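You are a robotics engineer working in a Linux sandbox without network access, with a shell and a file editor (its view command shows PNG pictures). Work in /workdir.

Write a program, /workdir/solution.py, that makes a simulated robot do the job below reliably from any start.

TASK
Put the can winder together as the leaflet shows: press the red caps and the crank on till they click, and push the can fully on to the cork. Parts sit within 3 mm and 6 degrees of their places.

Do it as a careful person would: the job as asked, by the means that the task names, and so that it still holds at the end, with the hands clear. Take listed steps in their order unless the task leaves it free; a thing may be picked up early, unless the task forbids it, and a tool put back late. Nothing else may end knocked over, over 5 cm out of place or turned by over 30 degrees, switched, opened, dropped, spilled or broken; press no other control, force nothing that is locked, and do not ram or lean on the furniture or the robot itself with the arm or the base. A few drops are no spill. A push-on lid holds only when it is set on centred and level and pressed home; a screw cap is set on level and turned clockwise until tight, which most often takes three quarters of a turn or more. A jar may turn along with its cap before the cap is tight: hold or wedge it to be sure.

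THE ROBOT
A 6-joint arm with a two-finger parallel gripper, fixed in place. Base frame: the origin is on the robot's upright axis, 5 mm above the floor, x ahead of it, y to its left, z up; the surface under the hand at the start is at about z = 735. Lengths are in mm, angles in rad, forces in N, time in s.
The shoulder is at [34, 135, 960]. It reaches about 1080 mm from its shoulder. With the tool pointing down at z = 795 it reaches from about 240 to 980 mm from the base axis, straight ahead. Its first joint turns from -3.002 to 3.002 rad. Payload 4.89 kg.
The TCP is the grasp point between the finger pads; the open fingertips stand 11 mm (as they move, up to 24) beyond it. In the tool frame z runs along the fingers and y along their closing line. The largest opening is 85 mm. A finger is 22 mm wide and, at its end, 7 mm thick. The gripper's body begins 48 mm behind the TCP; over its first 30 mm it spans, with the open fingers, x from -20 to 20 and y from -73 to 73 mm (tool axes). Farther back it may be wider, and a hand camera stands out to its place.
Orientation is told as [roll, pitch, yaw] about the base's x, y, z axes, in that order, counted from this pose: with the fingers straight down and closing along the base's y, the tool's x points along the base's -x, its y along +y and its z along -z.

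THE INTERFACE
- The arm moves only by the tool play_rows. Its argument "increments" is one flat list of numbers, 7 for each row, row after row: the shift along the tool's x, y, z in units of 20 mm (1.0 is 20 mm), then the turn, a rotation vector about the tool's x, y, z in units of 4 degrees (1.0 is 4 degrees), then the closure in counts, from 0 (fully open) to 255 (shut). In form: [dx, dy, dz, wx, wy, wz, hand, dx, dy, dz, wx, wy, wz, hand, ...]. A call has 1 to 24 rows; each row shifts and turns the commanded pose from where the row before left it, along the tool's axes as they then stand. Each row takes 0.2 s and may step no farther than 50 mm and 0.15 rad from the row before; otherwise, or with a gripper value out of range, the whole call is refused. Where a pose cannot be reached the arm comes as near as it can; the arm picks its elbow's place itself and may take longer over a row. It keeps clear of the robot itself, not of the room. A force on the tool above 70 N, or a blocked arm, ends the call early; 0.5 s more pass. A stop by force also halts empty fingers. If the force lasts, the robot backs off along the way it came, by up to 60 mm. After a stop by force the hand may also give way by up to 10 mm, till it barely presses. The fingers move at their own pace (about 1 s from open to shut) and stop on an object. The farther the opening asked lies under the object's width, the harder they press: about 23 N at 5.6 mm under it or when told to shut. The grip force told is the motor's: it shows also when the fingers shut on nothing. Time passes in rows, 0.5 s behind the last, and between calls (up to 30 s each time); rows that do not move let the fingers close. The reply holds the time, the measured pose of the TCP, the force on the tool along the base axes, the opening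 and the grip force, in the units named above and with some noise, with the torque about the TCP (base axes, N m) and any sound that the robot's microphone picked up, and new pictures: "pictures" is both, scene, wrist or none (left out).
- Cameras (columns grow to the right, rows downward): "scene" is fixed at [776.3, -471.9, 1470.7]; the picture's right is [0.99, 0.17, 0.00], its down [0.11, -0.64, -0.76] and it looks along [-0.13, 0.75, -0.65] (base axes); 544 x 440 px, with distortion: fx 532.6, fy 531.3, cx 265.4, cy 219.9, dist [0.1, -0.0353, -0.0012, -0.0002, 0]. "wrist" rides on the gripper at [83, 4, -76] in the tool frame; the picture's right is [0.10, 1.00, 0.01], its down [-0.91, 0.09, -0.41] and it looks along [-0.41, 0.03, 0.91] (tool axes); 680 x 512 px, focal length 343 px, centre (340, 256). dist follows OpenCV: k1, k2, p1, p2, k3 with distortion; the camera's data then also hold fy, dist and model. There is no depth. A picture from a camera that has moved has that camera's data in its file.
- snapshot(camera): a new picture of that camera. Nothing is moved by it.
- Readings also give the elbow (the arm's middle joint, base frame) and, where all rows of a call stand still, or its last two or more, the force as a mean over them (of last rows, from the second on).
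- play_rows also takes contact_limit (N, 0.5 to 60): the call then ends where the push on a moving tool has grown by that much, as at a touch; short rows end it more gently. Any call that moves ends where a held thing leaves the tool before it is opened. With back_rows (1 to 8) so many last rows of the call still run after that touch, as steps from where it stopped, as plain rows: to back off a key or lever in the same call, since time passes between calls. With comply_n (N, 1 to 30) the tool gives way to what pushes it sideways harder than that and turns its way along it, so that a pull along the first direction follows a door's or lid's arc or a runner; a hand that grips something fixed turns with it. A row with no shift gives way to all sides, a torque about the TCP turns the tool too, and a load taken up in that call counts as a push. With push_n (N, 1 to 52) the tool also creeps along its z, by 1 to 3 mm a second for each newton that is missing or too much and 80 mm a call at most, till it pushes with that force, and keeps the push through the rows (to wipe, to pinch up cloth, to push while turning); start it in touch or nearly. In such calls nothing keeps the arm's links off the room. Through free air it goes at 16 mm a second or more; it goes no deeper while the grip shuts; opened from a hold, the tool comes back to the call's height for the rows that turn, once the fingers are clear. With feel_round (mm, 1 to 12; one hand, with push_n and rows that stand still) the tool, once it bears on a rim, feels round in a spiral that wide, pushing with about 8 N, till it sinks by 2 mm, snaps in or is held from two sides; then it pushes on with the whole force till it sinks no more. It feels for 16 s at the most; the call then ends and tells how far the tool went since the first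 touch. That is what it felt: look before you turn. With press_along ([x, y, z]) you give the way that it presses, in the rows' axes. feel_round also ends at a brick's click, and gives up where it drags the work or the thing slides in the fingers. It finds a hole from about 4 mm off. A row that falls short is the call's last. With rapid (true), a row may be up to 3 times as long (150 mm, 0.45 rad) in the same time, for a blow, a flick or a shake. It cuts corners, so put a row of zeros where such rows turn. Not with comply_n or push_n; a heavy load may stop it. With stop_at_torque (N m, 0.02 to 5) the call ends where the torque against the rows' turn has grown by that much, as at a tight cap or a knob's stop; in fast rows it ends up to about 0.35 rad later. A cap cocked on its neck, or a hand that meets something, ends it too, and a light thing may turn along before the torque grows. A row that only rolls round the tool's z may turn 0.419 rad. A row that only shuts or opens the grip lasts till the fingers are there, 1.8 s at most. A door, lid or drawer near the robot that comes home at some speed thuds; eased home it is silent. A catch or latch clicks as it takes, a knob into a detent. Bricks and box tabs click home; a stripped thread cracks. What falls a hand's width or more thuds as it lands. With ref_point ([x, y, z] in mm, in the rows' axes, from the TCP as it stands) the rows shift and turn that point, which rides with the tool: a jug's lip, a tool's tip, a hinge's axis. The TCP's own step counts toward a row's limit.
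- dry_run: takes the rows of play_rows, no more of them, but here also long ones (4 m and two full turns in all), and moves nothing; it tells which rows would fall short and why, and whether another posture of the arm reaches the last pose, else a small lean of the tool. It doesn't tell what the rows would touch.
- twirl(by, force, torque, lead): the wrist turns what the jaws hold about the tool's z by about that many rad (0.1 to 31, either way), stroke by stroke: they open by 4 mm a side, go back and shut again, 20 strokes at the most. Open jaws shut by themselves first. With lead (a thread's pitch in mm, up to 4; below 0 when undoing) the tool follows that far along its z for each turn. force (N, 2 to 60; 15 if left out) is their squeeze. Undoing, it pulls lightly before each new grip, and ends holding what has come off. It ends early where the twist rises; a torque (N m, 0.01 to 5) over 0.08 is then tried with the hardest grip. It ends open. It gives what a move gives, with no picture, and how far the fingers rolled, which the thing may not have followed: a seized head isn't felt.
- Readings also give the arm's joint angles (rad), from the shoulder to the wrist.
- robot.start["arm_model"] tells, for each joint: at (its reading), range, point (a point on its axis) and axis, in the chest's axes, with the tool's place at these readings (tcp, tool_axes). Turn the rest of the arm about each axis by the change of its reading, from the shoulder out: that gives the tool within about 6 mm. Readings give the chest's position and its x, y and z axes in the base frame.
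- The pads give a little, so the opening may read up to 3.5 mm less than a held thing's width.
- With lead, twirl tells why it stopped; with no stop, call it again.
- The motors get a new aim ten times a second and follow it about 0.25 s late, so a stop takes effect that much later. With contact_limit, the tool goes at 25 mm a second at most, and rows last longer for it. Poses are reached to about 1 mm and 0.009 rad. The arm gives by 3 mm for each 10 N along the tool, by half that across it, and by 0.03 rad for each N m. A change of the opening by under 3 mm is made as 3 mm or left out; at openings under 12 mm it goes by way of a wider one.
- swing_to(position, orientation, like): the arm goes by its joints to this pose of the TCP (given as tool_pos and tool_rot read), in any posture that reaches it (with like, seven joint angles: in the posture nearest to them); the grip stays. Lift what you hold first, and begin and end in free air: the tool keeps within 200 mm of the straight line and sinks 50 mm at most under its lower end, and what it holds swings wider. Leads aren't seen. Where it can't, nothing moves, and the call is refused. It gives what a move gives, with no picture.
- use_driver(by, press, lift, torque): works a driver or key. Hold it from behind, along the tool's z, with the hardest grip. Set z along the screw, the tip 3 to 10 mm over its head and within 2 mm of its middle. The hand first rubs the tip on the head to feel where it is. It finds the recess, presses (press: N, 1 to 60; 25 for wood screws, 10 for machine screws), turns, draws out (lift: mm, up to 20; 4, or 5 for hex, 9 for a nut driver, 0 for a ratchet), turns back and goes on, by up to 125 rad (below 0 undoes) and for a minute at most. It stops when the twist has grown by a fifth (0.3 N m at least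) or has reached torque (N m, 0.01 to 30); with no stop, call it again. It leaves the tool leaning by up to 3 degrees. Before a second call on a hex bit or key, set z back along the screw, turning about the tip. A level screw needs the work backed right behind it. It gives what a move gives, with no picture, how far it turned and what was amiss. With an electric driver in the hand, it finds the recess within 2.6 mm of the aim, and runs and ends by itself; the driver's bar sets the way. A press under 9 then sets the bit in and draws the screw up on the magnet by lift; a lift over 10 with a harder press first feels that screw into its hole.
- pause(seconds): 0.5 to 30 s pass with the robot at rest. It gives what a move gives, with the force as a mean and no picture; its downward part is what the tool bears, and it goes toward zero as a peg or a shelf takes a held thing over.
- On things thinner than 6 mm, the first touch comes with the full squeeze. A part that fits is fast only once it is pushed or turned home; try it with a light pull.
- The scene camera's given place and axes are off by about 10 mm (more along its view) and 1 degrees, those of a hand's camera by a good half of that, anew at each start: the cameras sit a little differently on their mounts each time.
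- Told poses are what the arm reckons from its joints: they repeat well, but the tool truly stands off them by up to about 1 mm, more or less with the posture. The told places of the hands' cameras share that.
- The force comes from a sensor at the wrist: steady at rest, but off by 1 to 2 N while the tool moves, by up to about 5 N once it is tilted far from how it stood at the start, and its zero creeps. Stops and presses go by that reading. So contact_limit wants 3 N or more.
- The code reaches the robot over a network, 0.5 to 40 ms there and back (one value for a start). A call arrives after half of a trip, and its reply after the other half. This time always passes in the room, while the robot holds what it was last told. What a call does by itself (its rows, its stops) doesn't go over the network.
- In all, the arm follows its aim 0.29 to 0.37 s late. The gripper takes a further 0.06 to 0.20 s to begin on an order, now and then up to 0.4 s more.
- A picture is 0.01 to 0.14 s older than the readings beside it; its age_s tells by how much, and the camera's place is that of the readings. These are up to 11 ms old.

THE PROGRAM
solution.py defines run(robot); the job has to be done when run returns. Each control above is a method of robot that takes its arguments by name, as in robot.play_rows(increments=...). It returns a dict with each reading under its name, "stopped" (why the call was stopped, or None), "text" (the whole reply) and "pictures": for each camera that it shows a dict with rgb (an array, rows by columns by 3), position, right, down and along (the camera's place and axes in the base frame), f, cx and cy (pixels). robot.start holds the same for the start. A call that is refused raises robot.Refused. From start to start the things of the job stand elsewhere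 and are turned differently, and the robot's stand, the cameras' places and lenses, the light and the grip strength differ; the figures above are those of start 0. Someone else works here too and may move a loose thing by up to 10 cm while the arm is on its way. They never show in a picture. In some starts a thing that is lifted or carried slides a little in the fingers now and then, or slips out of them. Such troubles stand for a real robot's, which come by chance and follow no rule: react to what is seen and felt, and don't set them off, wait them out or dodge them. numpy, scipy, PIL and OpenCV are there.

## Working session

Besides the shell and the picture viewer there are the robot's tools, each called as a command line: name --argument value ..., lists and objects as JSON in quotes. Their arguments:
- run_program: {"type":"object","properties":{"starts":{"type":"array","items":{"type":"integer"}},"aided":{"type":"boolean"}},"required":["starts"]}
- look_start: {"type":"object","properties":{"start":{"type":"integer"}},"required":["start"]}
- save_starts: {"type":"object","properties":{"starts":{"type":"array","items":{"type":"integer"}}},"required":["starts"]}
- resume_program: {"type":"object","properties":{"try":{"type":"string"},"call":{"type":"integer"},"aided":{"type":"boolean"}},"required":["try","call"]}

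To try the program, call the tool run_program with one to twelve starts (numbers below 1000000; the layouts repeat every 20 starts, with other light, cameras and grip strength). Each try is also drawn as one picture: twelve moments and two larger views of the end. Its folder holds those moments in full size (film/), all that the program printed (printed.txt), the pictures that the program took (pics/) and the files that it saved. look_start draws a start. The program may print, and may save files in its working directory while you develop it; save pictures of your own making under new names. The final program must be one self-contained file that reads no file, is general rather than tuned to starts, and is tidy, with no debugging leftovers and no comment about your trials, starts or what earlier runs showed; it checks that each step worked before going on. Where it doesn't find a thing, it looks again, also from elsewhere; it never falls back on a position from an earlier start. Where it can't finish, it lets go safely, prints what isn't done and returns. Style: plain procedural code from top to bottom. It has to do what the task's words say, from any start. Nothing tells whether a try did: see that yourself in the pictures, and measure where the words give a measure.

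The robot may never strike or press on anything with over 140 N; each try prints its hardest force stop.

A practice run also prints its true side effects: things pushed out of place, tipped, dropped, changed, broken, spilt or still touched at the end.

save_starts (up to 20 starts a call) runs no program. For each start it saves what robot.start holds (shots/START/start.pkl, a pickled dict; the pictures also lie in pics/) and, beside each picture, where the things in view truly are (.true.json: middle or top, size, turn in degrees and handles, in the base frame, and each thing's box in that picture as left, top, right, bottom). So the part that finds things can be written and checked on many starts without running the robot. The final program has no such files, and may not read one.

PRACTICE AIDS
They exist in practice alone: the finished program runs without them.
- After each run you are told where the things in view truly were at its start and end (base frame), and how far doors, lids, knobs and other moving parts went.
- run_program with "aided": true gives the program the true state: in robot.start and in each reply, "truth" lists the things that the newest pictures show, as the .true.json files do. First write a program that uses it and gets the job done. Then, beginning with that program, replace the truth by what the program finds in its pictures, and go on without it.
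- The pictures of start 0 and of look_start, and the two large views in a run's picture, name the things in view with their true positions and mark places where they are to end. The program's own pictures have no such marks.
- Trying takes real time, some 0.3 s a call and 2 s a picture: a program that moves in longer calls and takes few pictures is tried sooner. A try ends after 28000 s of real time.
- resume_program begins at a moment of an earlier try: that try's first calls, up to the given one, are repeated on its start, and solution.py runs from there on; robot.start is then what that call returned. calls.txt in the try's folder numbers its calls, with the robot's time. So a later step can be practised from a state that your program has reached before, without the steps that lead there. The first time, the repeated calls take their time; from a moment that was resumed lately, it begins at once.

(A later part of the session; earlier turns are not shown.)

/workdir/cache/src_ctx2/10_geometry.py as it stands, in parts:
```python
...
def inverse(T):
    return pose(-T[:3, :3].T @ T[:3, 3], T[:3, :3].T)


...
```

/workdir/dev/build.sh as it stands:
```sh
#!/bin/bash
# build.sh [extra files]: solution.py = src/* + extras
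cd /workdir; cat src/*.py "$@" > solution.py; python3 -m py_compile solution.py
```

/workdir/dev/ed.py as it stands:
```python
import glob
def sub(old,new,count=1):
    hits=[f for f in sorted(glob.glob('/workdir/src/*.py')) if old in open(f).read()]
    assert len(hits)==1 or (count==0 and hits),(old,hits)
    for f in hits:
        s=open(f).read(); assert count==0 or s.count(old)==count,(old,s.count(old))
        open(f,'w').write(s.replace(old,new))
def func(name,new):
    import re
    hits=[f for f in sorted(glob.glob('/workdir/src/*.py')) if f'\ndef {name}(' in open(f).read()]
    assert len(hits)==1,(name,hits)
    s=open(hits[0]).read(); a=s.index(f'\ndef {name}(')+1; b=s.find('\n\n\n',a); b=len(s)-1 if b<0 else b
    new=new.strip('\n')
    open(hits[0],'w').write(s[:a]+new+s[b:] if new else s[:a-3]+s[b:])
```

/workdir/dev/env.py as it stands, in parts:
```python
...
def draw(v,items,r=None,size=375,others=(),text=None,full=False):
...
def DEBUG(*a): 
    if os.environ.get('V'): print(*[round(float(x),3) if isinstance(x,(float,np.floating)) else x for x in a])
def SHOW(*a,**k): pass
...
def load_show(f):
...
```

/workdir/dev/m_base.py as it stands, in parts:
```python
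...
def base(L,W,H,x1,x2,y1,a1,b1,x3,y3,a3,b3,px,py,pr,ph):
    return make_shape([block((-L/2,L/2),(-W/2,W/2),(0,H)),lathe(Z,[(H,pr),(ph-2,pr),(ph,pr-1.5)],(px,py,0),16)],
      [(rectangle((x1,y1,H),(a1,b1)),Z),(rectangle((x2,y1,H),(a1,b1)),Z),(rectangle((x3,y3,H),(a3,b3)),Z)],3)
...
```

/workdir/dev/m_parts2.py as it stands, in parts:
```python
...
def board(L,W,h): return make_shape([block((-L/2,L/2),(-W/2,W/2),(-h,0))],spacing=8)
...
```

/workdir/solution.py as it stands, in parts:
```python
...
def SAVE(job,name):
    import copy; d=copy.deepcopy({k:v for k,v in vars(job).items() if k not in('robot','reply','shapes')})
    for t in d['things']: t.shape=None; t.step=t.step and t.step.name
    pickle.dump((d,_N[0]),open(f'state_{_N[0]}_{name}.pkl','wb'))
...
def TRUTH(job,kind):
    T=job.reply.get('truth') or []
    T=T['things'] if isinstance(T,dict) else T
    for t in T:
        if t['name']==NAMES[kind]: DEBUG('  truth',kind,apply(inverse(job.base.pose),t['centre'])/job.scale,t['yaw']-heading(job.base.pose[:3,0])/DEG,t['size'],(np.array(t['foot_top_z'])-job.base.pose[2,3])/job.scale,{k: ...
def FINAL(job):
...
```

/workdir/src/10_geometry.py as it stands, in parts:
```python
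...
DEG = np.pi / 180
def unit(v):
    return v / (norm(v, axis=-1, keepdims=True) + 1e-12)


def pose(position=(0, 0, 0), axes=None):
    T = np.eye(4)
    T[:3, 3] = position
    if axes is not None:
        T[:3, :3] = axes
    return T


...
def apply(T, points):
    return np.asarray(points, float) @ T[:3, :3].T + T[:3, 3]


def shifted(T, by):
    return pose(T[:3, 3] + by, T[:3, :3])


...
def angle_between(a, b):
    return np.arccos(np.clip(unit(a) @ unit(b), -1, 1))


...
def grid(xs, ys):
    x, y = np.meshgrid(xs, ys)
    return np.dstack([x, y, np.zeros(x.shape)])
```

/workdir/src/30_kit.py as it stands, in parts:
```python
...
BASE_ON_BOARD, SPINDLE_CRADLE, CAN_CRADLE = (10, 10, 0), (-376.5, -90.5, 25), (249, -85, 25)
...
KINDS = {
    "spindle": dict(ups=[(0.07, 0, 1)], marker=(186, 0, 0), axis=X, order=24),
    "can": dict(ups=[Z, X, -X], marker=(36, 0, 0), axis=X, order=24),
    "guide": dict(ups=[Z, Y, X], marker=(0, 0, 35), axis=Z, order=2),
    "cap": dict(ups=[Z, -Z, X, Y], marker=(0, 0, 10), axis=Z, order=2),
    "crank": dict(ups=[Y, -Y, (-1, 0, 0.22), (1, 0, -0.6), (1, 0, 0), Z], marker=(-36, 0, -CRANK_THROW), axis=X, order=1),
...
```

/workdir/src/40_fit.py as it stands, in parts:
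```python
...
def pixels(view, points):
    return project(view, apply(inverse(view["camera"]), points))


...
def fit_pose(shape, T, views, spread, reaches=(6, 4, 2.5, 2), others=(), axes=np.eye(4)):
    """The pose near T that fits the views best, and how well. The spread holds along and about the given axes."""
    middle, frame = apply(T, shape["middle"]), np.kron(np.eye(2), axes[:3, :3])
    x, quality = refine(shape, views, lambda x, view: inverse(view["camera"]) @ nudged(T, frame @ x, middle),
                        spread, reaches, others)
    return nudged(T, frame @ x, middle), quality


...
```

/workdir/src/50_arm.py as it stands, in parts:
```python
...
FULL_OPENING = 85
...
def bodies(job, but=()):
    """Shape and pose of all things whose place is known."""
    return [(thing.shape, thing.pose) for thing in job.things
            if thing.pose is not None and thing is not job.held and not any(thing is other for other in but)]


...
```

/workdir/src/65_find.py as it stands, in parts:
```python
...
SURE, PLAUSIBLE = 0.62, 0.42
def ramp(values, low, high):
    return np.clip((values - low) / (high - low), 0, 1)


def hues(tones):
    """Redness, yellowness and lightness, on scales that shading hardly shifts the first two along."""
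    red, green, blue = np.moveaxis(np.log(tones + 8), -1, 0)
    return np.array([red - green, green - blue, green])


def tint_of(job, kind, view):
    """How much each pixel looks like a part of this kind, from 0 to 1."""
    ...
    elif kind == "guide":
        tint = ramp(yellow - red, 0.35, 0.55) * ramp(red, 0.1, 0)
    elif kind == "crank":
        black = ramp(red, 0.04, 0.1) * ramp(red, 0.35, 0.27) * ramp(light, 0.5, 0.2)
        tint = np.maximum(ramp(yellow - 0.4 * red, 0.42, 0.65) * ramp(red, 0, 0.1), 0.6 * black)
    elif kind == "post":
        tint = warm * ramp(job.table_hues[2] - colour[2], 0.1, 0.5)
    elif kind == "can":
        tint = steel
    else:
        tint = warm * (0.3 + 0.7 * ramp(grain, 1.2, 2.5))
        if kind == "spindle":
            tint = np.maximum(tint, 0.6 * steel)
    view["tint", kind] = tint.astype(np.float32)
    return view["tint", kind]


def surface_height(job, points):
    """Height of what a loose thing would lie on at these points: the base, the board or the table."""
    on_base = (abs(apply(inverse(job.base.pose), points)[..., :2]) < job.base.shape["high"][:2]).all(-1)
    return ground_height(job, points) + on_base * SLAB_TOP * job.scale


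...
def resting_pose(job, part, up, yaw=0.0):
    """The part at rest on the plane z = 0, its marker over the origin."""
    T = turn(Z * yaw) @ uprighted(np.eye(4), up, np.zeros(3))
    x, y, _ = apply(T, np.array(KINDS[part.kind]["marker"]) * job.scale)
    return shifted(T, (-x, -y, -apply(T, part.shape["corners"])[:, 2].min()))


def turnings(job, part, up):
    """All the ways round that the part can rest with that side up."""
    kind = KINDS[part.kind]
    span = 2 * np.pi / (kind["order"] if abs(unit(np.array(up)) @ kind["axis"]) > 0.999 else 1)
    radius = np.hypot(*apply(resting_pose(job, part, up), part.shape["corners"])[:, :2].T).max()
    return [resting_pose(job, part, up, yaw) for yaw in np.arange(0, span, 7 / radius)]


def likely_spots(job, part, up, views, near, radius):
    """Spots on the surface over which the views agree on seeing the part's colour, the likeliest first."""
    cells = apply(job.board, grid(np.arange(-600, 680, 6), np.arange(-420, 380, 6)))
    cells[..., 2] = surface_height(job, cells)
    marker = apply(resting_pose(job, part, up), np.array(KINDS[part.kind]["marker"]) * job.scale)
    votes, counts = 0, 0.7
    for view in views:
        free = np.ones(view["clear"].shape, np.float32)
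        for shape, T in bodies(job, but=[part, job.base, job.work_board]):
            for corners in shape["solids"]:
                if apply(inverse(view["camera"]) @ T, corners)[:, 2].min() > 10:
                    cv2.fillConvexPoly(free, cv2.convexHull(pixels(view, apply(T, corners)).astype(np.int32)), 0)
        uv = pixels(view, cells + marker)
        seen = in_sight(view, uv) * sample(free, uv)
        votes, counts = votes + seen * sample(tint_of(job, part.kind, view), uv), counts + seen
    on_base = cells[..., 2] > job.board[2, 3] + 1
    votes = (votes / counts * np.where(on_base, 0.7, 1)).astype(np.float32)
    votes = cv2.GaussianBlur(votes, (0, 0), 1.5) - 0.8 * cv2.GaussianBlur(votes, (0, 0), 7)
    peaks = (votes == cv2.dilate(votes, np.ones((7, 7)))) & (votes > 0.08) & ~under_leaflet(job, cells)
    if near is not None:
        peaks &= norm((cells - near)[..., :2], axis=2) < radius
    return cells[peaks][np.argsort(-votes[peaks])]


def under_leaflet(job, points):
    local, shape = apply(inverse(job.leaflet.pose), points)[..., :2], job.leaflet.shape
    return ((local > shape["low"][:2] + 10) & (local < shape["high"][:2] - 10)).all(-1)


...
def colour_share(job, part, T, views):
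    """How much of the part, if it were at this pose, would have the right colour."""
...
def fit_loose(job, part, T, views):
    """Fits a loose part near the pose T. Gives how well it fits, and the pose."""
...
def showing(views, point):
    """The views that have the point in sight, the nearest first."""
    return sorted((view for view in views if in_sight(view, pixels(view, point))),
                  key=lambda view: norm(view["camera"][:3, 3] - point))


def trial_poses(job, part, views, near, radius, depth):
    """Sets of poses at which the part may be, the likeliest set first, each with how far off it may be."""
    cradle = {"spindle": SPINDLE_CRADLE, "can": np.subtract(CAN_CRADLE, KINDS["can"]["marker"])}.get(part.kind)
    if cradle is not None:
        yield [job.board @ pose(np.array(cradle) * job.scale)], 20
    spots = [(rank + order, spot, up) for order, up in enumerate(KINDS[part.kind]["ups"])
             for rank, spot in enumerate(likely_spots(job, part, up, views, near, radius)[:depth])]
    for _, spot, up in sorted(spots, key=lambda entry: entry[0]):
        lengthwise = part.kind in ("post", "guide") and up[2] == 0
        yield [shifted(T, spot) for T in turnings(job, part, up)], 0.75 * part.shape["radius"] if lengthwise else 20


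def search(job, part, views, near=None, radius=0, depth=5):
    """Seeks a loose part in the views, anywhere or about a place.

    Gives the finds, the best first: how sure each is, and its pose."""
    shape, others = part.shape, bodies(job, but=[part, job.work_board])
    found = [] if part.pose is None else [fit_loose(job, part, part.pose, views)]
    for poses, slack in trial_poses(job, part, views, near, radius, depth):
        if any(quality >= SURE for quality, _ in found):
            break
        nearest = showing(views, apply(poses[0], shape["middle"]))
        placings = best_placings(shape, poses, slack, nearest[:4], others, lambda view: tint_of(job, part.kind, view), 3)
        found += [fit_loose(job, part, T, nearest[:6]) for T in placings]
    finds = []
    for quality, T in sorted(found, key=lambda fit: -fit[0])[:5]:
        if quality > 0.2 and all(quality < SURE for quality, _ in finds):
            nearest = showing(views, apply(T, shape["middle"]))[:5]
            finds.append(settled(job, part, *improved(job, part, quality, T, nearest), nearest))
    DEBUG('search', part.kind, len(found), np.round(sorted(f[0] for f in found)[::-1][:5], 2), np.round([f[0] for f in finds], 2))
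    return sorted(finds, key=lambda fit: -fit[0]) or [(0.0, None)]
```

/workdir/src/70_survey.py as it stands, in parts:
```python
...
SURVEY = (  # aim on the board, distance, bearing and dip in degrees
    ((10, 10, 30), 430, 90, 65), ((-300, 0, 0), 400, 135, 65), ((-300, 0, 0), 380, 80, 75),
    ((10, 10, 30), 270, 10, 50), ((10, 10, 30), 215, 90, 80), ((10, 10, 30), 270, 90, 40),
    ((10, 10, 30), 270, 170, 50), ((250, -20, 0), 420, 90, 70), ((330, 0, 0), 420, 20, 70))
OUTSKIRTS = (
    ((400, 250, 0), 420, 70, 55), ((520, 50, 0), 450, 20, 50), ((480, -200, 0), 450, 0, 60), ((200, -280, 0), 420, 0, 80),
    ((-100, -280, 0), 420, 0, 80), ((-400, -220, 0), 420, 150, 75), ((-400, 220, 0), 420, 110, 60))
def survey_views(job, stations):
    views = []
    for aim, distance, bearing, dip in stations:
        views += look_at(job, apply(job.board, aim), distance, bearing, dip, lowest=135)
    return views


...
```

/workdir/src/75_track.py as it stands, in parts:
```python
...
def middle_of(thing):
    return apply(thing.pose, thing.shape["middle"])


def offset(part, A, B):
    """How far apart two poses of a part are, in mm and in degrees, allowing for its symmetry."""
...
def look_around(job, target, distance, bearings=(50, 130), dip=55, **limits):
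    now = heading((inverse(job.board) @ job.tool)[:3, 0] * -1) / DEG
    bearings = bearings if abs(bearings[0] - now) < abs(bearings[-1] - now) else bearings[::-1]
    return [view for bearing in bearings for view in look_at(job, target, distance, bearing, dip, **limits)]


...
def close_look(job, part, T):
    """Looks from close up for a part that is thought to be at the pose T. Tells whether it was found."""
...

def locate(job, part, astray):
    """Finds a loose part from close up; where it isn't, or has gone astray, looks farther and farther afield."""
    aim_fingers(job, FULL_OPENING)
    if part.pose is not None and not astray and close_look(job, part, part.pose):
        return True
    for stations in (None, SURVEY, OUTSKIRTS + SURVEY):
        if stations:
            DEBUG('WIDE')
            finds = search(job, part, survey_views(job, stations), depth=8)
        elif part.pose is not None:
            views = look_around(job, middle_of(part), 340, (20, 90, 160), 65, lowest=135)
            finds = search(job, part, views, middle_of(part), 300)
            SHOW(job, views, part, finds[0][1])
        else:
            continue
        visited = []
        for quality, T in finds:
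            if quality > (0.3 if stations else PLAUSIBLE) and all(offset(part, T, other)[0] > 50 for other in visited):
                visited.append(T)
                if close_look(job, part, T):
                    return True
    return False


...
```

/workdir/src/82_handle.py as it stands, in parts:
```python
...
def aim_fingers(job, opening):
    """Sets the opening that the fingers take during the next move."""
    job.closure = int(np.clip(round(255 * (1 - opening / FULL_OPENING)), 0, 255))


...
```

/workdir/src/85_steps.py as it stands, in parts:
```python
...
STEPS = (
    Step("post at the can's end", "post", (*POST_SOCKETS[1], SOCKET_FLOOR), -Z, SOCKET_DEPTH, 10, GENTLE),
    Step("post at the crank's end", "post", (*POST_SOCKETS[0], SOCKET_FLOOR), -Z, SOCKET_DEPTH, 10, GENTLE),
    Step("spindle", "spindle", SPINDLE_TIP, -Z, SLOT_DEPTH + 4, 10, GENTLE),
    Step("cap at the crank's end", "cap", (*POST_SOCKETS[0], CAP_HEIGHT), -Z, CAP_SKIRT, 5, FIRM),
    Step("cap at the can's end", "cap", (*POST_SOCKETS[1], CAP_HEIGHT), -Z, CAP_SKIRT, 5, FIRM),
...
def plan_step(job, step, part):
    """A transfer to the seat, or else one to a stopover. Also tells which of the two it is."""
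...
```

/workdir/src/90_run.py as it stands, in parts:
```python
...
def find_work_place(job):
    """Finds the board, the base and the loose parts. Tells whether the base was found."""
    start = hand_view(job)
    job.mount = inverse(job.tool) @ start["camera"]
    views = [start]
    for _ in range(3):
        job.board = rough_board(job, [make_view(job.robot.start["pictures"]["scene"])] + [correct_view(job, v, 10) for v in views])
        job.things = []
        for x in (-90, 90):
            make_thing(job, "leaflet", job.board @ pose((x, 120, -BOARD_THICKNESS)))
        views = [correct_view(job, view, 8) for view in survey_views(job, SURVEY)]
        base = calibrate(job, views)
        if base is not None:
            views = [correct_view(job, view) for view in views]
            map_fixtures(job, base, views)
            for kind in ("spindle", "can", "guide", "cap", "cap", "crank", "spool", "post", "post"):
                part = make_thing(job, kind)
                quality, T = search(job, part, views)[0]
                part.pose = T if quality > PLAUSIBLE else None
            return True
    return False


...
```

```bash
cd /workdir && grep -n -A14 "===== can$" runs/019_start2/log.txt | cut -c1-160; ls runs/019_start2 | grep "can@.*pkl" | tr '\n' ' '; grep "^\[1\(7[6-9]\|8[01]\)\]" runs/019_start2/replies.txt | cut -c1-400; cat > /tmp/v1.py <<'E'
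import sys; sys.path.insert(0,'/workdir/dev')
from env import *
job,V,p,T,tr=load_show(glob.glob('/workdir/runs/019_start2/d*can@184.pkl')[0]); tr=tr['things'] if isinstance(tr,dict) else tr
t=[t for t in tr if t['name']=='edged can'][0]; print(t)
P=shifted(resting_pose(job,p,X),[*t['centre'][:2],job.board[2,3]])
ims=[draw(v,[(p.shape,P)],size=450,r=110) for v in V]
cv2.imwrite('/workdir/view/a.png',np.hstack(ims))
E
python3 /tmp/v1.py
```

```text
151:[167] ===== can
152-[169] search can 1 [0.8] [0.8]
153-[169] locate can 2 0.8 [0.4 0.1]
154-[169] plan True (np.float64(4.78181901725353), np.float64(49.49916996932448))
155-[170] pregrasp 0.82 [0.6 0.1]
156-[175] at grasp [-0.05 -0.41 -0.  ] [ 0.1 -0.5  0.4]
157-[177] closed 48.8 49.5 84.8 [ 0.3  -0.47  0.43]
158-[179] stopped stopped in row 5: the held thing left the tool; the commande
159-[180] LOST can None
160-[184] search can 27 [0.39 0.38 0.32 0.29 0.26] [0.39 0.4  0.41 0.34 0.32]
161-[184] WIDE
162-[193] search can 42 [0.55 0.55 0.46 0.32 0.32] [0.54 0.53 0.58 0.36 0.34]
163-[196] search can 2 [0.17 0.  ] []
164-[196] locate can 2 0.0 False
165-[198] search can 27 [0.34 0.26 0.26 0.25 0.21] [0.34 0.34 0.35 0.25 0.19]
d043_can@169.pkl d044_can@170.pkl d047_can@184.pkl d049_can@196.pkl d051_can@198.pkl d053_can@200.pkl d055_can@218.pkl d057_can@220.pkl d059_can@222.pkl [176] play_rows {} 2 t: 384.5 | tool_pos: [648.5, 191.5, 787.7] | tool_rot: [0.0, -0.129, -0.744] | force: [0.4, -0.8, 0.3] | mean force: [0.26, -0.46, 0.33] | moment: [0.09, 0.08, 0.01] | grip_width: 48.8 | finger_force: 24.8
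[177] play_rows {} 2 t: 386.0 | tool_pos: [648.5, 191.5, 787.8] | tool_rot: [0.0, -0.129, -0.744] | force: [0.3, -0.3, 0.5] | mean force: [0.3, -0.47, 0.43] | moment: [0.02, 0.05, 0.01] | grip_width: 48.8 | finger_force: 84.8
[178] play_rows {} 5 t: 387.6 | tool_pos: [648.7, 191.7, 827.7] | tool_rot: [0.0, -0.129, -0.744] | force: [-0.2, -0.8, -0.7] | moment: [0.1, -0.02, -0.02] | grip_width: 48.8 | finger_force: 85.1
[179] play_rows {} 24 t: 389.3 | tool_pos: [644.8, 200.2, 906.4] | tool_rot: [-0.037, -0.094, -0.344] | force: [-0.3, -1.1, -0.1] | moment: [0.14, 0.0, 0.01] | grip_width: 40.5 | finger_force: 0.1 | stopped in row 5: the held thing left the tool; the commanded pose is now the measured one
[180] play_rows {} 2 t: 391.0 | tool_pos: [644.8, 200.2, 906.4] | tool_rot: [-0.037, -0.094, -0.344] | force: [-0.3, -1.0, -0.1] | mean force: [-0.14, -1.1, -0.24] | moment: [0.12, -0.02, 0.01] | grip_width: 0.0 | finger_force: 60.7
[181] play_rows {} 8 t: 393.3 | tool_pos: [644.6, 200.3, 946.4] | tool_rot: [-0.037, -0.094, -0.344] | force: [0.0, -0.5, -0.3] | mean force: [-0.12, -0.44, -0.21] | moment: [0.06, 0.03, -0.03] | grip_width: 0.0 | finger_force: 60.5
{'name': 'edged can', 'centre': [580.0, 242.0, 790.0], 'size': [50.0, 50.0, 71.0], 'yaw': 126.0, 'tilt': 0, 'foot_top_z': [754.0, 825.0]}
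```

View /workdir/view/a.png

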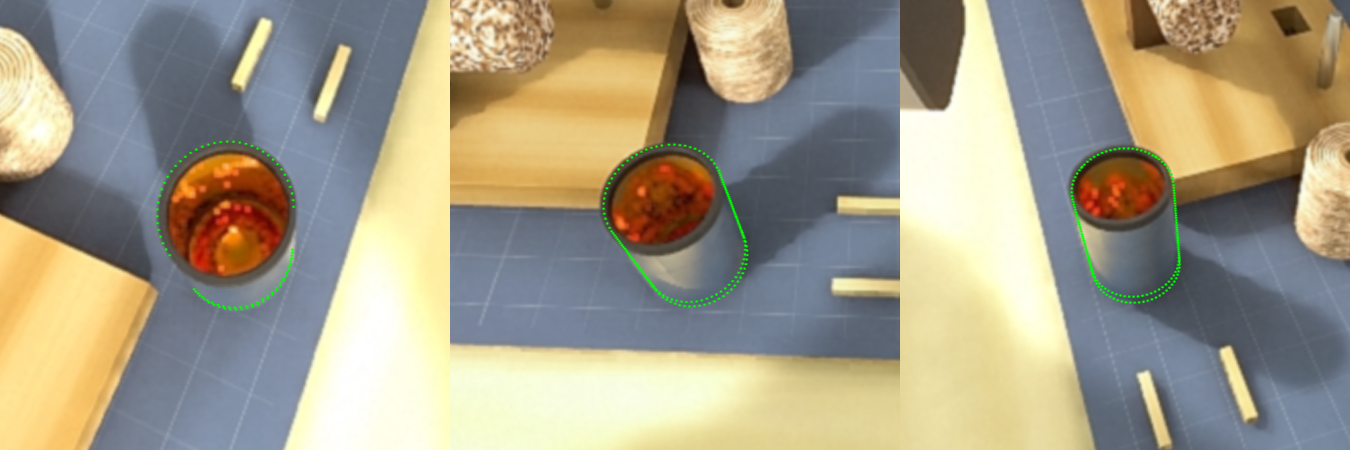

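```bash
cd /workdir && cat > /tmp/v1.py <<'E'
import sys; sys.path.insert(0,'/workdir/dev')
from env import *
job,V,p,T,tr=load_show(glob.glob('/workdir/runs/019_start2/d*can@184.pkl')[0])
P=shifted(resting_pose(job,p,-X),[580,242,job.board[2,3]])
oth=bodies(job,but=[p,job.work_board])
P,q=fit_pose(p.shape,P,V,(4,4,3,.1,.1,.1),others=oth); print(q,colour_share(job,p,P,V),fit_loose(job,p,P,V)[0],'last',middle_of(p))
for up in KINDS['can']['ups']: print(likely_spots(job,p,up,V,middle_of(p),300)[:6,:2].round().tolist())
ims=[]
for v in V:
    t=tint_of(job,'can',v); ims.append(draw(dict(v,tones=np.dstack([t*255]*3)),[(p.shape,P)],size=450,full=True))
    H=hues(cv2.GaussianBlur(v['tones'],(0,0),1))-job.board_hues[:,None,None]
    e=unit((v['camera'][:3,3]-P[:3,3])*[1,1,0])
    for name,pt in(('in',P[:3,3]),('wall',P[:3,3]+e*25-Z*20),('wall',P[:3,3]+e*25-Z*50)):
        u=pixels(v,pt).astype(int); print(name,H[:,u[1],u[0]],end=' ')
    print()
job2,V2,p2,T2,_=load_show(glob.glob('/workdir/runs/019_start2/d*can@196.pkl')[0])
print(apply(inverse(job.board),middle_of(p2)))
ims2=[draw(v,[(p.shape,P)],size=450,full=True) for v in V]
cv2.imwrite('/workdir/view/a.png',np.vstack([np.hstack(ims),np.hstack(ims2)]))
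E
python3 /tmp/v1.py
```

```text
0.7200003158778456 0.34758133 0.7163409627244931 last [649.21 198.23 768.82]
[[628.0, 306.0], [510.0, 212.0], [505.0, -52.0], [813.0, 349.0], [921.0, 235.0], [561.0, 36.0]]
[[514.0, 208.0], [518.0, -47.0], [916.0, 239.0], [810.0, 336.0], [629.0, 298.0], [565.0, 32.0]]
[[514.0, 208.0], [518.0, -47.0], [916.0, 239.0], [810.0, 336.0], [629.0, 298.0], [565.0, 32.0]]
in [ 1.31  0.98 -0.51] wall [0.05 0.06 0.46] wall [0.04 0.05 0.44] 
in [ 0.95  1.82 -0.39] wall [0.1  0.15 0.37] wall [-0.03 -0.01  0.16] 
in [ 1.3   1.4  -0.29] wall [0.01 0.05 0.18] wall [-0.02  0.03  0.01] 
[-497.34 -425.36   23.64]
```

View /workdir/view/a.png

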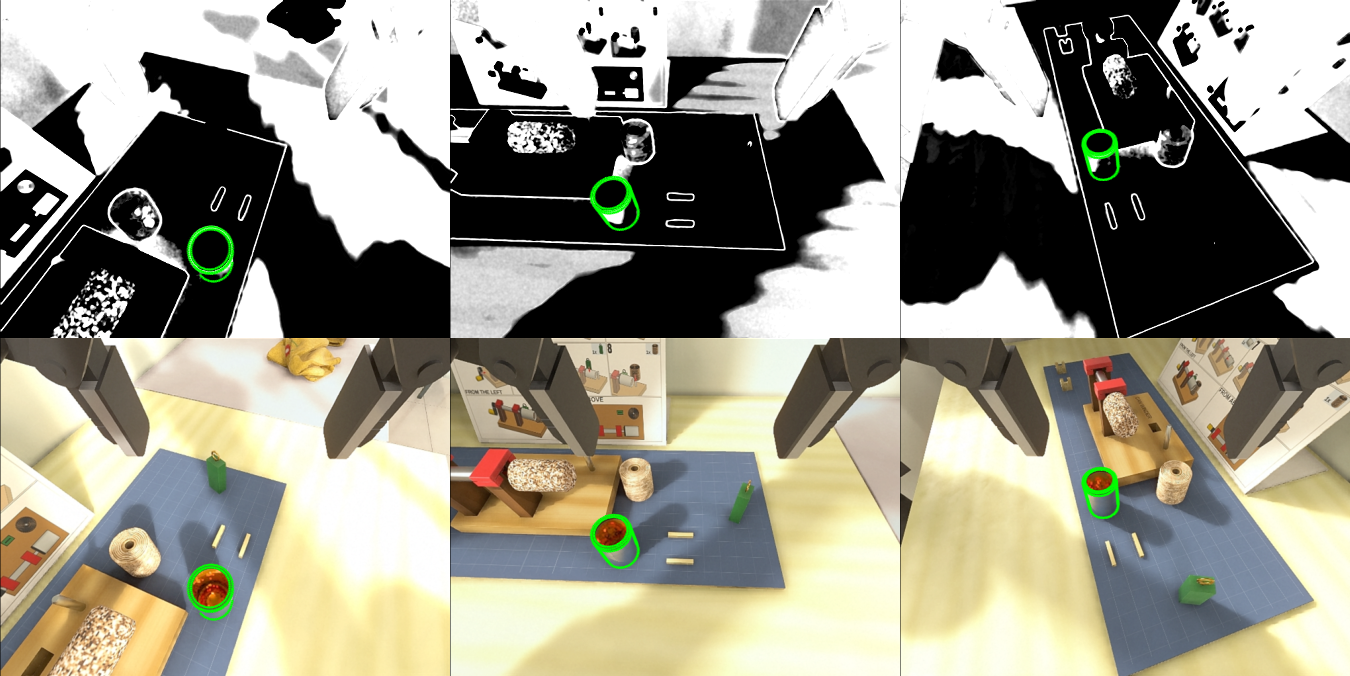

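```bash
cd /workdir && cat > /tmp/e1.py <<'E'
import sys; sys.path.insert(0,'/workdir/dev')
from ed import *
sub('''        tint = steel
''','''        tint = np.maximum(steel, ramp(red, 0.6, 0.8) * ramp(yellow, 0.6, 0.9)).clip(0.2)
''')
func('trial_poses','''
def trial_poses(job, part, views, near, radius, depth, comb):
    """Sets of poses at which the part may be, the likeliest set first, each with how far off it may be and the
    colour cue to go by. Last, if asked to, this combs the surface without regard to colour."""
    kind = KINDS[part.kind]

    def tint(view):
        return tint_of(job, part.kind, view)

    cradle = {"spindle": SPINDLE_CRADLE, "can": np.subtract(CAN_CRADLE, kind["marker"])}.get(part.kind)
    if cradle is not None:
        yield [job.board @ pose(np.array(cradle) * job.scale)], 20, tint
    spots = [(rank + order, spot, up) for order, up in enumerate(kind["ups"])
             for rank, spot in enumerate(likely_spots(job, part, up, views, near, radius)[:depth])]
    for _, spot, up in sorted(spots, key=lambda entry: entry[0]):
        lengthwise = part.kind in ("post", "guide") and up[2] == 0
        yield [shifted(T, spot) for T in turnings(job, part, up)], 0.75 * part.shape["radius"] if lengthwise else 20, tint
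    tiles = apply(job.base.pose, grid(np.arange(-560, 641, 80), np.arange(-360, 281, 80))).reshape(-1, 3)
    tiles[:, 2] = surface_height(job, tiles)
    for tile in sorted(tiles, key=lambda tile: norm(tile - near)) if comb else ():
        if norm(tile - near) < radius and len(showing(views, tile)) > 1 and not under_leaflet(job, tile):
            yield [shifted(T, tile) for up in kind["ups"] for T in turnings(job, part, up)], 56, None
''')
sub('''def search(job, part, views, near=None, radius=0, depth=5):
    """Seeks a loose part in the views, anywhere or about a place.
''','''def search(job, part, views, near, radius=np.inf, depth=5, comb=False):
    """Seeks a loose part in the views, within a radius about a place.
''')
sub('''    for poses, slack in trial_poses(job, part, views, near, radius, depth):''','''    for poses, slack, tint in trial_poses(job, part, views, near, radius, depth, comb):''')
sub('''others, lambda view: tint_of(job, part.kind, view), 3)''','''others, tint, keep=3)''')
sub('''    if near is not None:
        peaks &= norm((cells - near)[..., :2], axis=2) < radius
''','''    peaks &= norm((cells - near)[..., :2], axis=2) < radius
''')
sub('search(job, part, views)[0]','search(job, part, views, base[:3, 3])[0]')
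func('locate','''
def locate(job, part, astray):
    """Finds a loose part from close up; where it isn't, or has gone astray, looks farther and farther afield."""
    aim_fingers(job, FULL_OPENING)
    if part.pose is not None and not astray and close_look(job, part, part.pose):
        return True
    last = middle_of(job.base if part.pose is None else part)
    for stations in (None, SURVEY, OUTSKIRTS + SURVEY):
        DEBUG('WIDE' if stations else 'around')
        views = survey_views(job, stations) if stations else look_around(job, last, 340, (20, 90, 160), 65, lowest=135)
        visited = []
        for comb in (False, True):
            finds = search(job, part, views, last, np.inf if stations else 300, depth=0 if comb else 8, comb=comb)
            stations or SHOW(job, views, part, finds[0][1] if finds[0][1] is not None else job.base.pose)  # DEBUG
            for quality, T in finds:
                if quality > (0.35 if stations else PLAUSIBLE) and all(offset(part, T, other)[0] > 30 for other in visited):
                    visited.append(T)
                    if close_look(job, part, T):
                        return True
    return False
''')
E
python3 /tmp/e1.py; cat > /tmp/v1.py <<'E'
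import sys; sys.path.insert(0,'/workdir/dev')
import os; os.environ['V']='1'
from env import *
job,V,p,T,tr=load_show(glob.glob('/workdir/runs/019_start2/d*can@184.pkl')[0])
for comb in (False,True):
    t0=time.time(); q,T=search(job,p,V,middle_of(p),300,0 if comb else 8,comb)[0]; print(q,apply(T,p.shape['middle']),T[2,:3],time.time()-t0)
p.pose=T; plan,d=plan_step(job,STEPS[6],p); print(d,plan.demerit,[angle_between(-(T@plan.grip.tool)[:3,2],Z)/DEG for T in(plan.start,plan.goal)])
E
python3 /tmp/v1.py; wc -l /tmp/drop.txt; grep NONE /tmp/drop.txt; awk '$NF+0>20' /tmp/drop.txt
```

```text
search can 13 [0.75 0.32 0.31 0.3  0.26] [0.72]
0.7192416340983031 [578.96 241.66 789.04] [-1. -0.  0.] 1.9962592124938965
search can 11 [0.72 0.55 0.32 0.27 0.27] [0.72]
0.7202367346234354 [578.97 241.67 789.03] [-1. -0.  0.] 2.2268471717834473
stopover 0 1 2.992 7.282
False 7.281653595821398 [np.float64(59.99998701486634), np.float64(30.000000000198483)]
62 /tmp/drop.txt
21 spool up1 NONE None [96.  2. 54.] 228s
7 can up2 stop 8 [  93. -106.   33.] 64s
13 spindle up0 direct 14 [-29. -23.  48.] 27s
21 spool up1 NONE None [96.  2. 54.] 228s
37 spindle up0 direct 15 [-58. -25.  45.] 28s
39 spindle up0 direct 14 [-111.  -57.   45.] 24s
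41 cap up2 stop 7 [-79.  16.  41.] 50s
61 cap up1 stop 14 [-14.   4.  37.] 69s
```

```bash
cd /workdir && dev/build.sh dev/x_debug.py && cd dev && nohup python3 t_drop.py 63 400 > /tmp/drop2.txt 2>&1 &
```

```text
(no output)
```

run_program --starts '[2,15,17,18,19,23,27,32]' --aided true

```text
start 2: the program ran to its end; ended at 818 s after 354 calls; force stops 0; side effects: none; picture: runs/020_start2/film.png
truly, at the start (base frame, mm): slotted post middle [788.0, 218.0, 807.0], turned -128.0 degrees; slotted post middle [460.0, 312.0, 807.0], turned -147.0 degrees; winder spindle middle [271.0, 528.0, 779.0], turned -132.0 degrees; edged can middle [652.0, 189.0, 779.0], turned 48.0 degrees; twine spool middle [670.0, 324.0, 784.0], turned 167.0 degrees; green twine guide middle [763.0, 172.0, 800.0], turned 24.0 degrees; red post cap middle [308.0, 566.0, 763.0], turned -152.0 degrees; red post cap middle [347.0, 376.0, 759.0], turned -99.0 degrees; crank middle [411.0, 609.0, 766.0], turned 62.0 degrees; winder base middle [540.0, 417.0, 794.0], turned -42.0 degrees; blue work board middle [526.0, 417.0, 765.0], turned -42.0 degrees
truly, at the end (base frame, mm): slotted post middle [443.0, 451.0, 819.0], turned 138.0 degrees; slotted post middle [509.0, 391.0, 819.0], turned 138.0 degrees; winder spindle middle [498.0, 402.0, 858.0], turned 48.0 degrees; edged can middle [556.0, 349.0, 858.0], turned -133.0 degrees; twine spool middle [623.0, 399.0, 814.0], turned 165.0 degrees; green twine guide middle [578.0, 445.0, 811.0], turned 138.0 degrees; red post cap middle [443.0, 451.0, 872.0], turned 138.0 degrees; red post cap middle [509.0, 391.0, 872.0], turned 137.0 degrees; crank middle [410.0, 481.0, 836.0], turned 47.0 degrees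; winder base middle [540.0, 417.0, 794.0], turned -42.0 degrees; blue work board middle [526.0, 417.0, 765.0], turned -42.0 degrees; can winder leaflet middle [697.0, 605.0, 878.0], turned -42.0 degrees
The can winder is assembled.

start 15: the program ran to its end; ended at 684 s after 320 calls; force stops 0; side effects: none; picture: runs/020_start15/film.png
truly, at the start (base frame, mm): slotted post middle [518.0, 531.0, 803.0], turned -76.0 degrees; slotted post middle [335.0, 455.0, 803.0], turned -172.0 degrees; winder spindle middle [6.0, 518.0, 776.0], turned -97.0 degrees; edged can middle [486.0, 466.0, 776.0], turned 83.0 degrees; twine spool middle [442.0, 531.0, 781.0], turned 142.0 degrees; green twine guide middle [578.0, 523.0, 796.0], turned 101.0 degrees; red post cap middle [14.0, 452.0, 757.0], turned -47.0 degrees; red post cap middle [-143.0, 607.0, 752.0], turned 94.0 degrees; crank middle [76.0, 631.0, 764.0], turned 24.0 degrees
truly, at the end (base frame, mm): slotted post middle [182.0, 554.0, 814.0], turned 173.0 degrees; slotted post middle [265.0, 544.0, 814.0], turned 173.0 degrees; winder spindle middle [249.0, 545.0, 851.0], turned 83.0 degrees; edged can middle [323.0, 537.0, 851.0], turned -103.0 degrees; twine spool middle [348.0, 610.0, 809.0], turned 130.0 degrees; green twine guide middle [289.0, 622.0, 807.0], turned 173.0 degrees; red post cap middle [182.0, 554.0, 864.0], turned 173.0 degrees; red post cap middle [265.0, 544.0, 864.0], turned -7.0 degrees; crank middle [138.0, 559.0, 830.0], turned 72.0 degrees; winder base middle [274.0, 580.0, 791.0], turned -7.0 degrees; blue work board middle [264.0, 572.0, 763.0], turned -7.0 degrees; can winder leaflet middle [321.0, 812.0, 877.0], turned -7.0 degrees
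The can winder is assembled.

start 17: the program ran to its end; ended at 849 s after 390 calls; force stops 0; side effects: none; picture: runs/020_start17/film.png
truly, at the start (base frame, mm): slotted post middle [570.0, 260.0, 807.0], turned 98.0 degrees; slotted post middle [860.0, 205.0, 807.0], turned 13.0 degrees; winder spindle middle [313.0, 529.0, 780.0], turned -132.0 degrees; edged can middle [686.0, 197.0, 780.0], turned 47.0 degrees; twine spool middle [709.0, 294.0, 785.0], turned 54.0 degrees; green twine guide middle [780.0, 170.0, 800.0], turned -34.0 degrees; red post cap middle [402.0, 623.0, 764.0], turned -38.0 degrees; red post cap middle [318.0, 709.0, 764.0], turned 112.0 degrees; crank middle [454.0, 583.0, 767.0], turned 36.0 degrees; winder base middle [577.0, 420.0, 795.0], turned -42.0 degrees; blue work board middle [563.0, 420.0, 766.0], turned -42.0 degrees
truly, at the end (base frame, mm): slotted post middle [547.0, 395.0, 819.0], turned 138.0 degrees; slotted post middle [482.0, 454.0, 819.0], turned -42.0 degrees; winder spindle middle [536.0, 407.0, 857.0], turned 48.0 degrees; edged can middle [592.0, 355.0, 857.0], turned -134.0 degrees; twine spool middle [658.0, 401.0, 814.0], turned 53.0 degrees; green twine guide middle [614.0, 447.0, 812.0], turned -43.0 degrees; red post cap middle [482.0, 454.0, 870.0], turned -42.0 degrees; red post cap middle [547.0, 395.0, 870.0], turned -42.0 degrees; crank middle [450.0, 484.0, 835.0], turned 5.0 degrees; winder base middle [577.0, 420.0, 795.0], turned -42.0 degrees; blue work board middle [563.0, 420.0, 766.0], turned -42.0 degrees; can winder leaflet middle [735.0, 607.0, 879.0], turned -42.0 degrees
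The can winder is assembled.

start 18: the program ran to its end; ended at 693 s after 308 calls; force stops 0; side effects: none; picture: runs/020_start18/film.png
truly, at the start (base frame, mm): slotted post middle [380.0, -286.0, 741.0], turned -153.0 degrees; slotted post middle [826.0, -420.0, 741.0], turned 8.0 degrees; winder spindle middle [531.0, 94.0, 763.0], turned 179.0 degrees; edged can middle [525.0, -394.0, 763.0], turned -1.0 degrees; twine spool middle [621.0, -354.0, 768.0], turned 45.0 degrees; green twine guide middle [589.0, -474.0, 783.0], turned -78.0 degrees; red post cap middle [487.0, -99.0, 748.0], turned -115.0 degrees; red post cap middle [610.0, 191.0, 748.0], turned -77.0 degrees; crank middle [651.0, 37.0, 751.0], turned -10.0 degrees; winder base middle [620.0, -170.0, 778.0], turned -91.0 degrees; blue work board middle [610.0, -160.0, 750.0], turned -91.0 degrees
truly, at the end (base frame, mm): slotted post middle [584.0, -78.0, 802.0], turned -91.0 degrees; slotted post middle [582.0, -164.0, 802.0], turned -92.0 degrees; winder spindle middle [582.0, -148.0, 839.0], turned -2.0 degrees; edged can middle [580.0, -223.0, 839.0], turned 175.0 degrees; twine spool middle [658.0, -243.0, 797.0], turned 33.0 degrees; green twine guide middle [664.0, -181.0, 795.0], turned -91.0 degrees; red post cap middle [582.0, -164.0, 852.0], turned -92.0 degrees; red post cap middle [584.0, -78.0, 852.0], turned -91.0 degrees; crank middle [585.0, -35.0, 818.0], turned -4.0 degrees; winder base middle [620.0, -170.0, 778.0], turned -91.0 degrees; blue work board middle [610.0, -160.0, 750.0], turned -91.0 degrees; can winder leaflet middle [862.0, -166.0, 864.0], turned -91.0 degrees
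The can winder is assembled.

start 19: the program ran to its end; ended at 605 s after 287 calls; force stops 0; side effects: none; picture: runs/020_start19/film.png
truly, at the start (base frame, mm): slotted post middle [902.0, 115.0, 811.0], turned -167.0 degrees; slotted post middle [810.0, 71.0, 811.0], turned -1.0 degrees; winder spindle middle [374.0, 455.0, 783.0], turned -130.0 degrees; edged can middle [764.0, 132.0, 783.0], turned 50.0 degrees; twine spool middle [836.0, 311.0, 788.0], turned 164.0 degrees; green twine guide middle [870.0, 77.0, 804.0], turned -7.0 degrees; red post cap middle [437.0, 605.0, 767.0], turned 144.0 degrees; red post cap middle [452.0, 472.0, 767.0], turned 21.0 degrees; crank middle [519.0, 528.0, 770.0], turned -129.0 degrees
truly, at the end (base frame, mm): slotted post middle [548.0, 386.0, 823.0], turned 140.0 degrees; slotted post middle [615.0, 328.0, 823.0], turned -40.0 degrees; winder spindle middle [603.0, 340.0, 862.0], turned 50.0 degrees; edged can middle [662.0, 289.0, 862.0], turned -130.0 degrees; twine spool middle [728.0, 338.0, 818.0], turned 149.0 degrees; green twine guide middle [681.0, 383.0, 815.0], turned -40.0 degrees; red post cap middle [615.0, 328.0, 875.0], turned 140.0 degrees; red post cap middle [548.0, 386.0, 875.0], turned -40.0 degrees; crank middle [513.0, 415.0, 839.0], turned 39.0 degrees; winder base middle [645.0, 355.0, 798.0], turned -40.0 degrees; blue work board middle [631.0, 354.0, 769.0], turned -40.0 degrees; can winder leaflet middle [796.0, 548.0, 882.0], turned -40.0 degrees
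The can winder is assembled.

start 23: the program ran to its end; ended at 627 s after 298 calls; force stops 0; side effects: none; picture: runs/020_start23/film.png
truly, at the start (base frame, mm): slotted post middle [1044.0, -36.0, 750.0], turned -2.0 degrees; slotted post middle [763.0, 131.0, 801.0], turned 125.0 degrees; winder spindle middle [470.0, 430.0, 773.0], turned -124.0 degrees; edged can middle [820.0, 61.0, 773.0], turned 43.0 degrees; twine spool middle [855.0, 214.0, 778.0], turned 53.0 degrees; green twine guide middle [928.0, 13.0, 793.0], turned 17.0 degrees; red post cap middle [498.0, 603.0, 757.0], turned 124.0 degrees; red post cap middle [631.0, 533.0, 757.0], turned -117.0 degrees; crank middle [593.0, 471.0, 761.0], turned -178.0 degrees; winder base middle [722.0, 300.0, 788.0], turned -47.0 degrees; blue work board middle [708.0, 301.0, 759.0], turned -47.0 degrees
truly, at the end (base frame, mm): slotted post middle [631.0, 341.0, 812.0], turned -47.0 degrees; slotted post middle [690.0, 278.0, 812.0], turned 133.0 degrees; winder spindle middle [680.0, 289.0, 850.0], turned 43.0 degrees; edged can middle [732.0, 234.0, 850.0], turned -138.0 degrees; twine spool middle [801.0, 274.0, 807.0], turned 88.0 degrees; green twine guide middle [761.0, 324.0, 805.0], turned 133.0 degrees; red post cap middle [690.0, 278.0, 864.0], turned -47.0 degrees; red post cap middle [631.0, 341.0, 864.0], turned 133.0 degrees; crank middle [601.0, 374.0, 829.0], turned -134.0 degrees; winder base middle [722.0, 300.0, 788.0], turned -47.0 degrees; blue work board middle [708.0, 301.0, 759.0], turned -47.0 degrees; can winder leaflet middle [895.0, 474.0, 873.0], turned -47.0 degrees
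The can winder is assembled.

start 27: the program ran to its end; ended at 796 s after 394 calls; force stops 0; side effects: none; picture: runs/020_start27/film.png
truly, at the start (base frame, mm): slotted post middle [1019.0, 63.0, 782.0], turned 21.0 degrees; slotted post middle [1028.0, 171.0, 790.0], turned 123.0 degrees; winder spindle middle [502.0, 467.0, 764.0], turned -137.0 degrees; edged can middle [830.0, 120.0, 764.0], turned 43.0 degrees; twine spool middle [876.0, 168.0, 769.0], turned 92.0 degrees; green twine guide middle [909.0, 84.0, 783.0], turned 172.0 degrees; red post cap middle [565.0, 506.0, 749.0], turned 12.0 degrees; red post cap middle [498.0, 651.0, 746.0], turned -158.0 degrees; crank middle [628.0, 523.0, 752.0], turned 44.0 degrees
truly, at the end (base frame, mm): slotted post middle [657.0, 382.0, 801.0], turned -48.0 degrees; slotted post middle [714.0, 321.0, 801.0], turned 133.0 degrees; winder spindle middle [703.0, 333.0, 838.0], turned 42.0 degrees; edged can middle [752.0, 279.0, 838.0], turned -138.0 degrees; twine spool middle [820.0, 318.0, 796.0], turned 82.0 degrees; green twine guide middle [781.0, 365.0, 794.0], turned 133.0 degrees; red post cap middle [658.0, 382.0, 851.0], turned -48.0 degrees; red post cap middle [714.0, 321.0, 851.0], turned 133.0 degrees; crank middle [628.0, 414.0, 817.0], turned 34.0 degrees; winder base middle [744.0, 343.0, 778.0], turned -47.0 degrees; blue work board middle [731.0, 343.0, 751.0], turned -47.0 degrees; can winder leaflet middle [918.0, 515.0, 865.0], turned -47.0 degrees
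The can winder is assembled.

start 32: the program ran to its end; ended at 607 s after 275 calls; force stops 0; side effects: none; picture: runs/020_start32/film.png
truly, at the start (base frame, mm): slotted post middle [882.0, 329.0, 790.0], turned -82.0 degrees; slotted post middle [953.0, 316.0, 790.0], turned -121.0 degrees; winder spindle middle [400.0, 508.0, 763.0], turned -130.0 degrees; edged can middle [777.0, 204.0, 763.0], turned 50.0 degrees; twine spool middle [818.0, 325.0, 768.0], turned -9.0 degrees; green twine guide middle [888.0, 173.0, 783.0], turned 143.0 degrees; red post cap middle [461.0, 714.0, 747.0], turned 80.0 degrees; red post cap middle [542.0, 691.0, 743.0], turned -121.0 degrees; crank middle [539.0, 581.0, 751.0], turned 19.0 degrees; winder base middle [660.0, 416.0, 778.0], turned -40.0 degrees; blue work board middle [647.0, 414.0, 749.0], turned -40.0 degrees
truly, at the end (base frame, mm): slotted post middle [633.0, 390.0, 801.0], turned -40.0 degrees; slotted post middle [567.0, 444.0, 801.0], turned 140.0 degrees; winder spindle middle [621.0, 401.0, 838.0], turned 50.0 degrees; edged can middle [678.0, 353.0, 838.0], turned -130.0 degrees; twine spool middle [740.0, 401.0, 796.0], turned -34.0 degrees; green twine guide middle [696.0, 443.0, 794.0], turned 140.0 degrees; red post cap middle [567.0, 444.0, 851.0], turned -40.0 degrees; red post cap middle [633.0, 390.0, 851.0], turned 140.0 degrees; crank middle [535.0, 472.0, 817.0], turned 47.0 degrees; winder base middle [660.0, 416.0, 778.0], turned -40.0 degrees; blue work board middle [647.0, 414.0, 749.0], turned -40.0 degrees; can winder leaflet middle [821.0, 592.0, 864.0], turned -40.0 degrees
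The can winder is assembled.
```

```bash
cd /workdir && python3 dev/brief.py 020; wc -l /tmp/drop2.txt; grep NONE /tmp/drop2.txt; awk '{print $2,$4}' /tmp/drop2.txt | sort | uniq -c | tr -s ' ' | tr '\n' ';'; tail -3 /tmp/drop2.txt
```

```text
020_start2 |pos |pos |spi h@71(2,5d) |cap 21Ns |cap 14Ns |cra 2Ns TU@166 TU@181 TU@192 |can 5N TU@235 TU@245 TU@256 |gui TU@296 TU@307 |spo pre@325:0.12 |Non 
     pos 0,-1,0 pos -1,-1,0 spi 0,0,1 cap -1,-1,1 cap 0,-1,1 cra -1,-1,1 can 0,0,1 gui -1,1,0 spo -1,1,1 >> OK
020_start15 |pos |pos LOSTpos@39 stop@45 h@73(3,0d) NH@84 |spi |cap 10Ns |cap 19Ns |cra 2Ns |can 7N TU@250 |gui |spo |Non 
     pos 0,1,0 pos 1,1,0 spi -1,0,1 cap 1,1,1 cap 0,1,1 cra -1,0,1 can 0,1,1 gui 0,0,1 spo 0,-1,1 >> OK
020_start17 |pos |pos h@42(4,1d) |spi |cap 12Ns |cap LOSTcap@116 LOSTcap@133 stop@139 stop@160 stop@180 h@204(2,0d) 9Ns TU@219 |cra 3Ns |can 6N TU@306 |gui |spo LOSTspo@359 |Non 
     pos 0,0,-1 pos -1,0,-1 spi -1,2,0 cap -1,0,0 cap 0,0,0 cra -1,0,0 can -1,1,0 gui -1,0,0 spo 0,0,0 >> OK
020_start18 |pos SKEWED7@11 stop@11 ROUTEsho@11 ROUTEsho@19 |pos h@63(3,0d) |spi |cap pre@100:0.05 h@113(4,0d) 20Ns |cap 20Ns |cra 3Ns |can LOSTcan@200 6N TU@238 |gui |spo |Non 
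     pos 0,0,-1 pos -1,0,-1 spi -1,-1,-1 cap -1,0,-1 cap 0,0,-1 cra -1,0,-1 can -1,-1,-1 gui 0,1,0 spo 1,0,-1 >> OK
020_start19 |pos |pos h@42(5,0d) |spi |cap 17Ns |cap h@113(3,0d) 12Ns |cra 3Ns |can pre@159:0.19 LOSTcan@175 h@188(2,0d) 5N TU@211 |gui |spo |Non 
     pos 0,-1,0 pos 0,0,0 spi -1,1,1 cap 0,0,1 cap 0,-1,1 cra -2,0,0 can -1,0,1 gui -1,-1,0 spo 0,0,1 >> OK
020_start23 |pos |pos stop@39 |spi |cap 20Ns |cap 15Ns |cra 2Ns |can 5N TU@228 |gui |spo |Non 
     pos -1,0,-1 pos 0,0,-1 spi 0,0,-1 cap 0,0,1 cap -1,0,1 cra -1,0,0 can -1,1,-1 gui -1,0,0 spo 0,0,0 >> OK
020_start27 |pos |pos |spi |cap 31Ns |cap 26Ns |cra 3Ns TU@171 TU@186 |can POP@238 POP@238 7Ns PRESScap@245 57N PRESScap@270 57N PRESScan@295 8N TU@322 |gui |spo |Non 
     pos 0,0,-1 pos 0,0,-1 spi -1,0,0 cap 1,0,0 cap 0,0,0 cra -1,0,0 can -1,0,0 gui 0,-1,-1 spo 0,0,-1 >> OK
020_start32 |pos |pos |spi |cap 26Ns |cap pre@106:0.12 23Ns |cra 2Ns |can 5N TU@207 |gui |spo |Non 
     pos 0,0,0 pos 0,0,0 spi -1,1,0 cap 0,0,1 cap 0,0,1 cra -1,1,0 can 0,0,0 gui 1,0,0 spo 1,0,0 >> OK
286 /tmp/drop2.txt
112 can up0 NONE None [ 61. -56.  54.] 42s
116 cap up1 NONE None [-48. -52.  38.] 19s
194 can up0 NONE None [ 49. -24.  51.] 53s
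248 can up0 NONE None [ 69. -67.  51.] 49s
264 can up0 NONE None [68. -5. 52.] 44s
336 guide up1 NONE None [220.  19.   8.] 6s
 4 can NONE; 18 can direct; 1 can stop; 1 cap NONE; 47 cap direct; 42 cap stop; 14 crank direct; 10 crank stop; 1 guide NONE; 8 guide direct; 19 guide stop; 41 post direct; 21 post stop; 27 spindle direct; 22 spool direct; 10 spool stop;346 post up1 stop 2 [ 120. -102.    9.] 2s
347 post up3 stop 10 [195.  21.  50.] 2s
348 post up2 direct 9 [116. -32.  51.] 0s
```

```bash
cd /workdir && cat > dev/final.sh <<'E'
#!/bin/bash
cd /workdir; cat src/*.py | grep -vE '^\s*(DEBUG|SHOW|SAVE|TRUTH|FINAL)\(|# DEBUG' > solution.py; python3 -m py_compile solution.py; grep -nE 'DEBUG|SHOW|SAVE|FINAL|truth' solution.py; wc -l solution.py; awk 'length>120{n++}END{print n+0,"long lines"}' solution.py; python3 -m pyflakes solution.py 2>/dev/null
E
chmod +x dev/final.sh; dev/final.sh
```

```text
1765 solution.py
10 long lines
```

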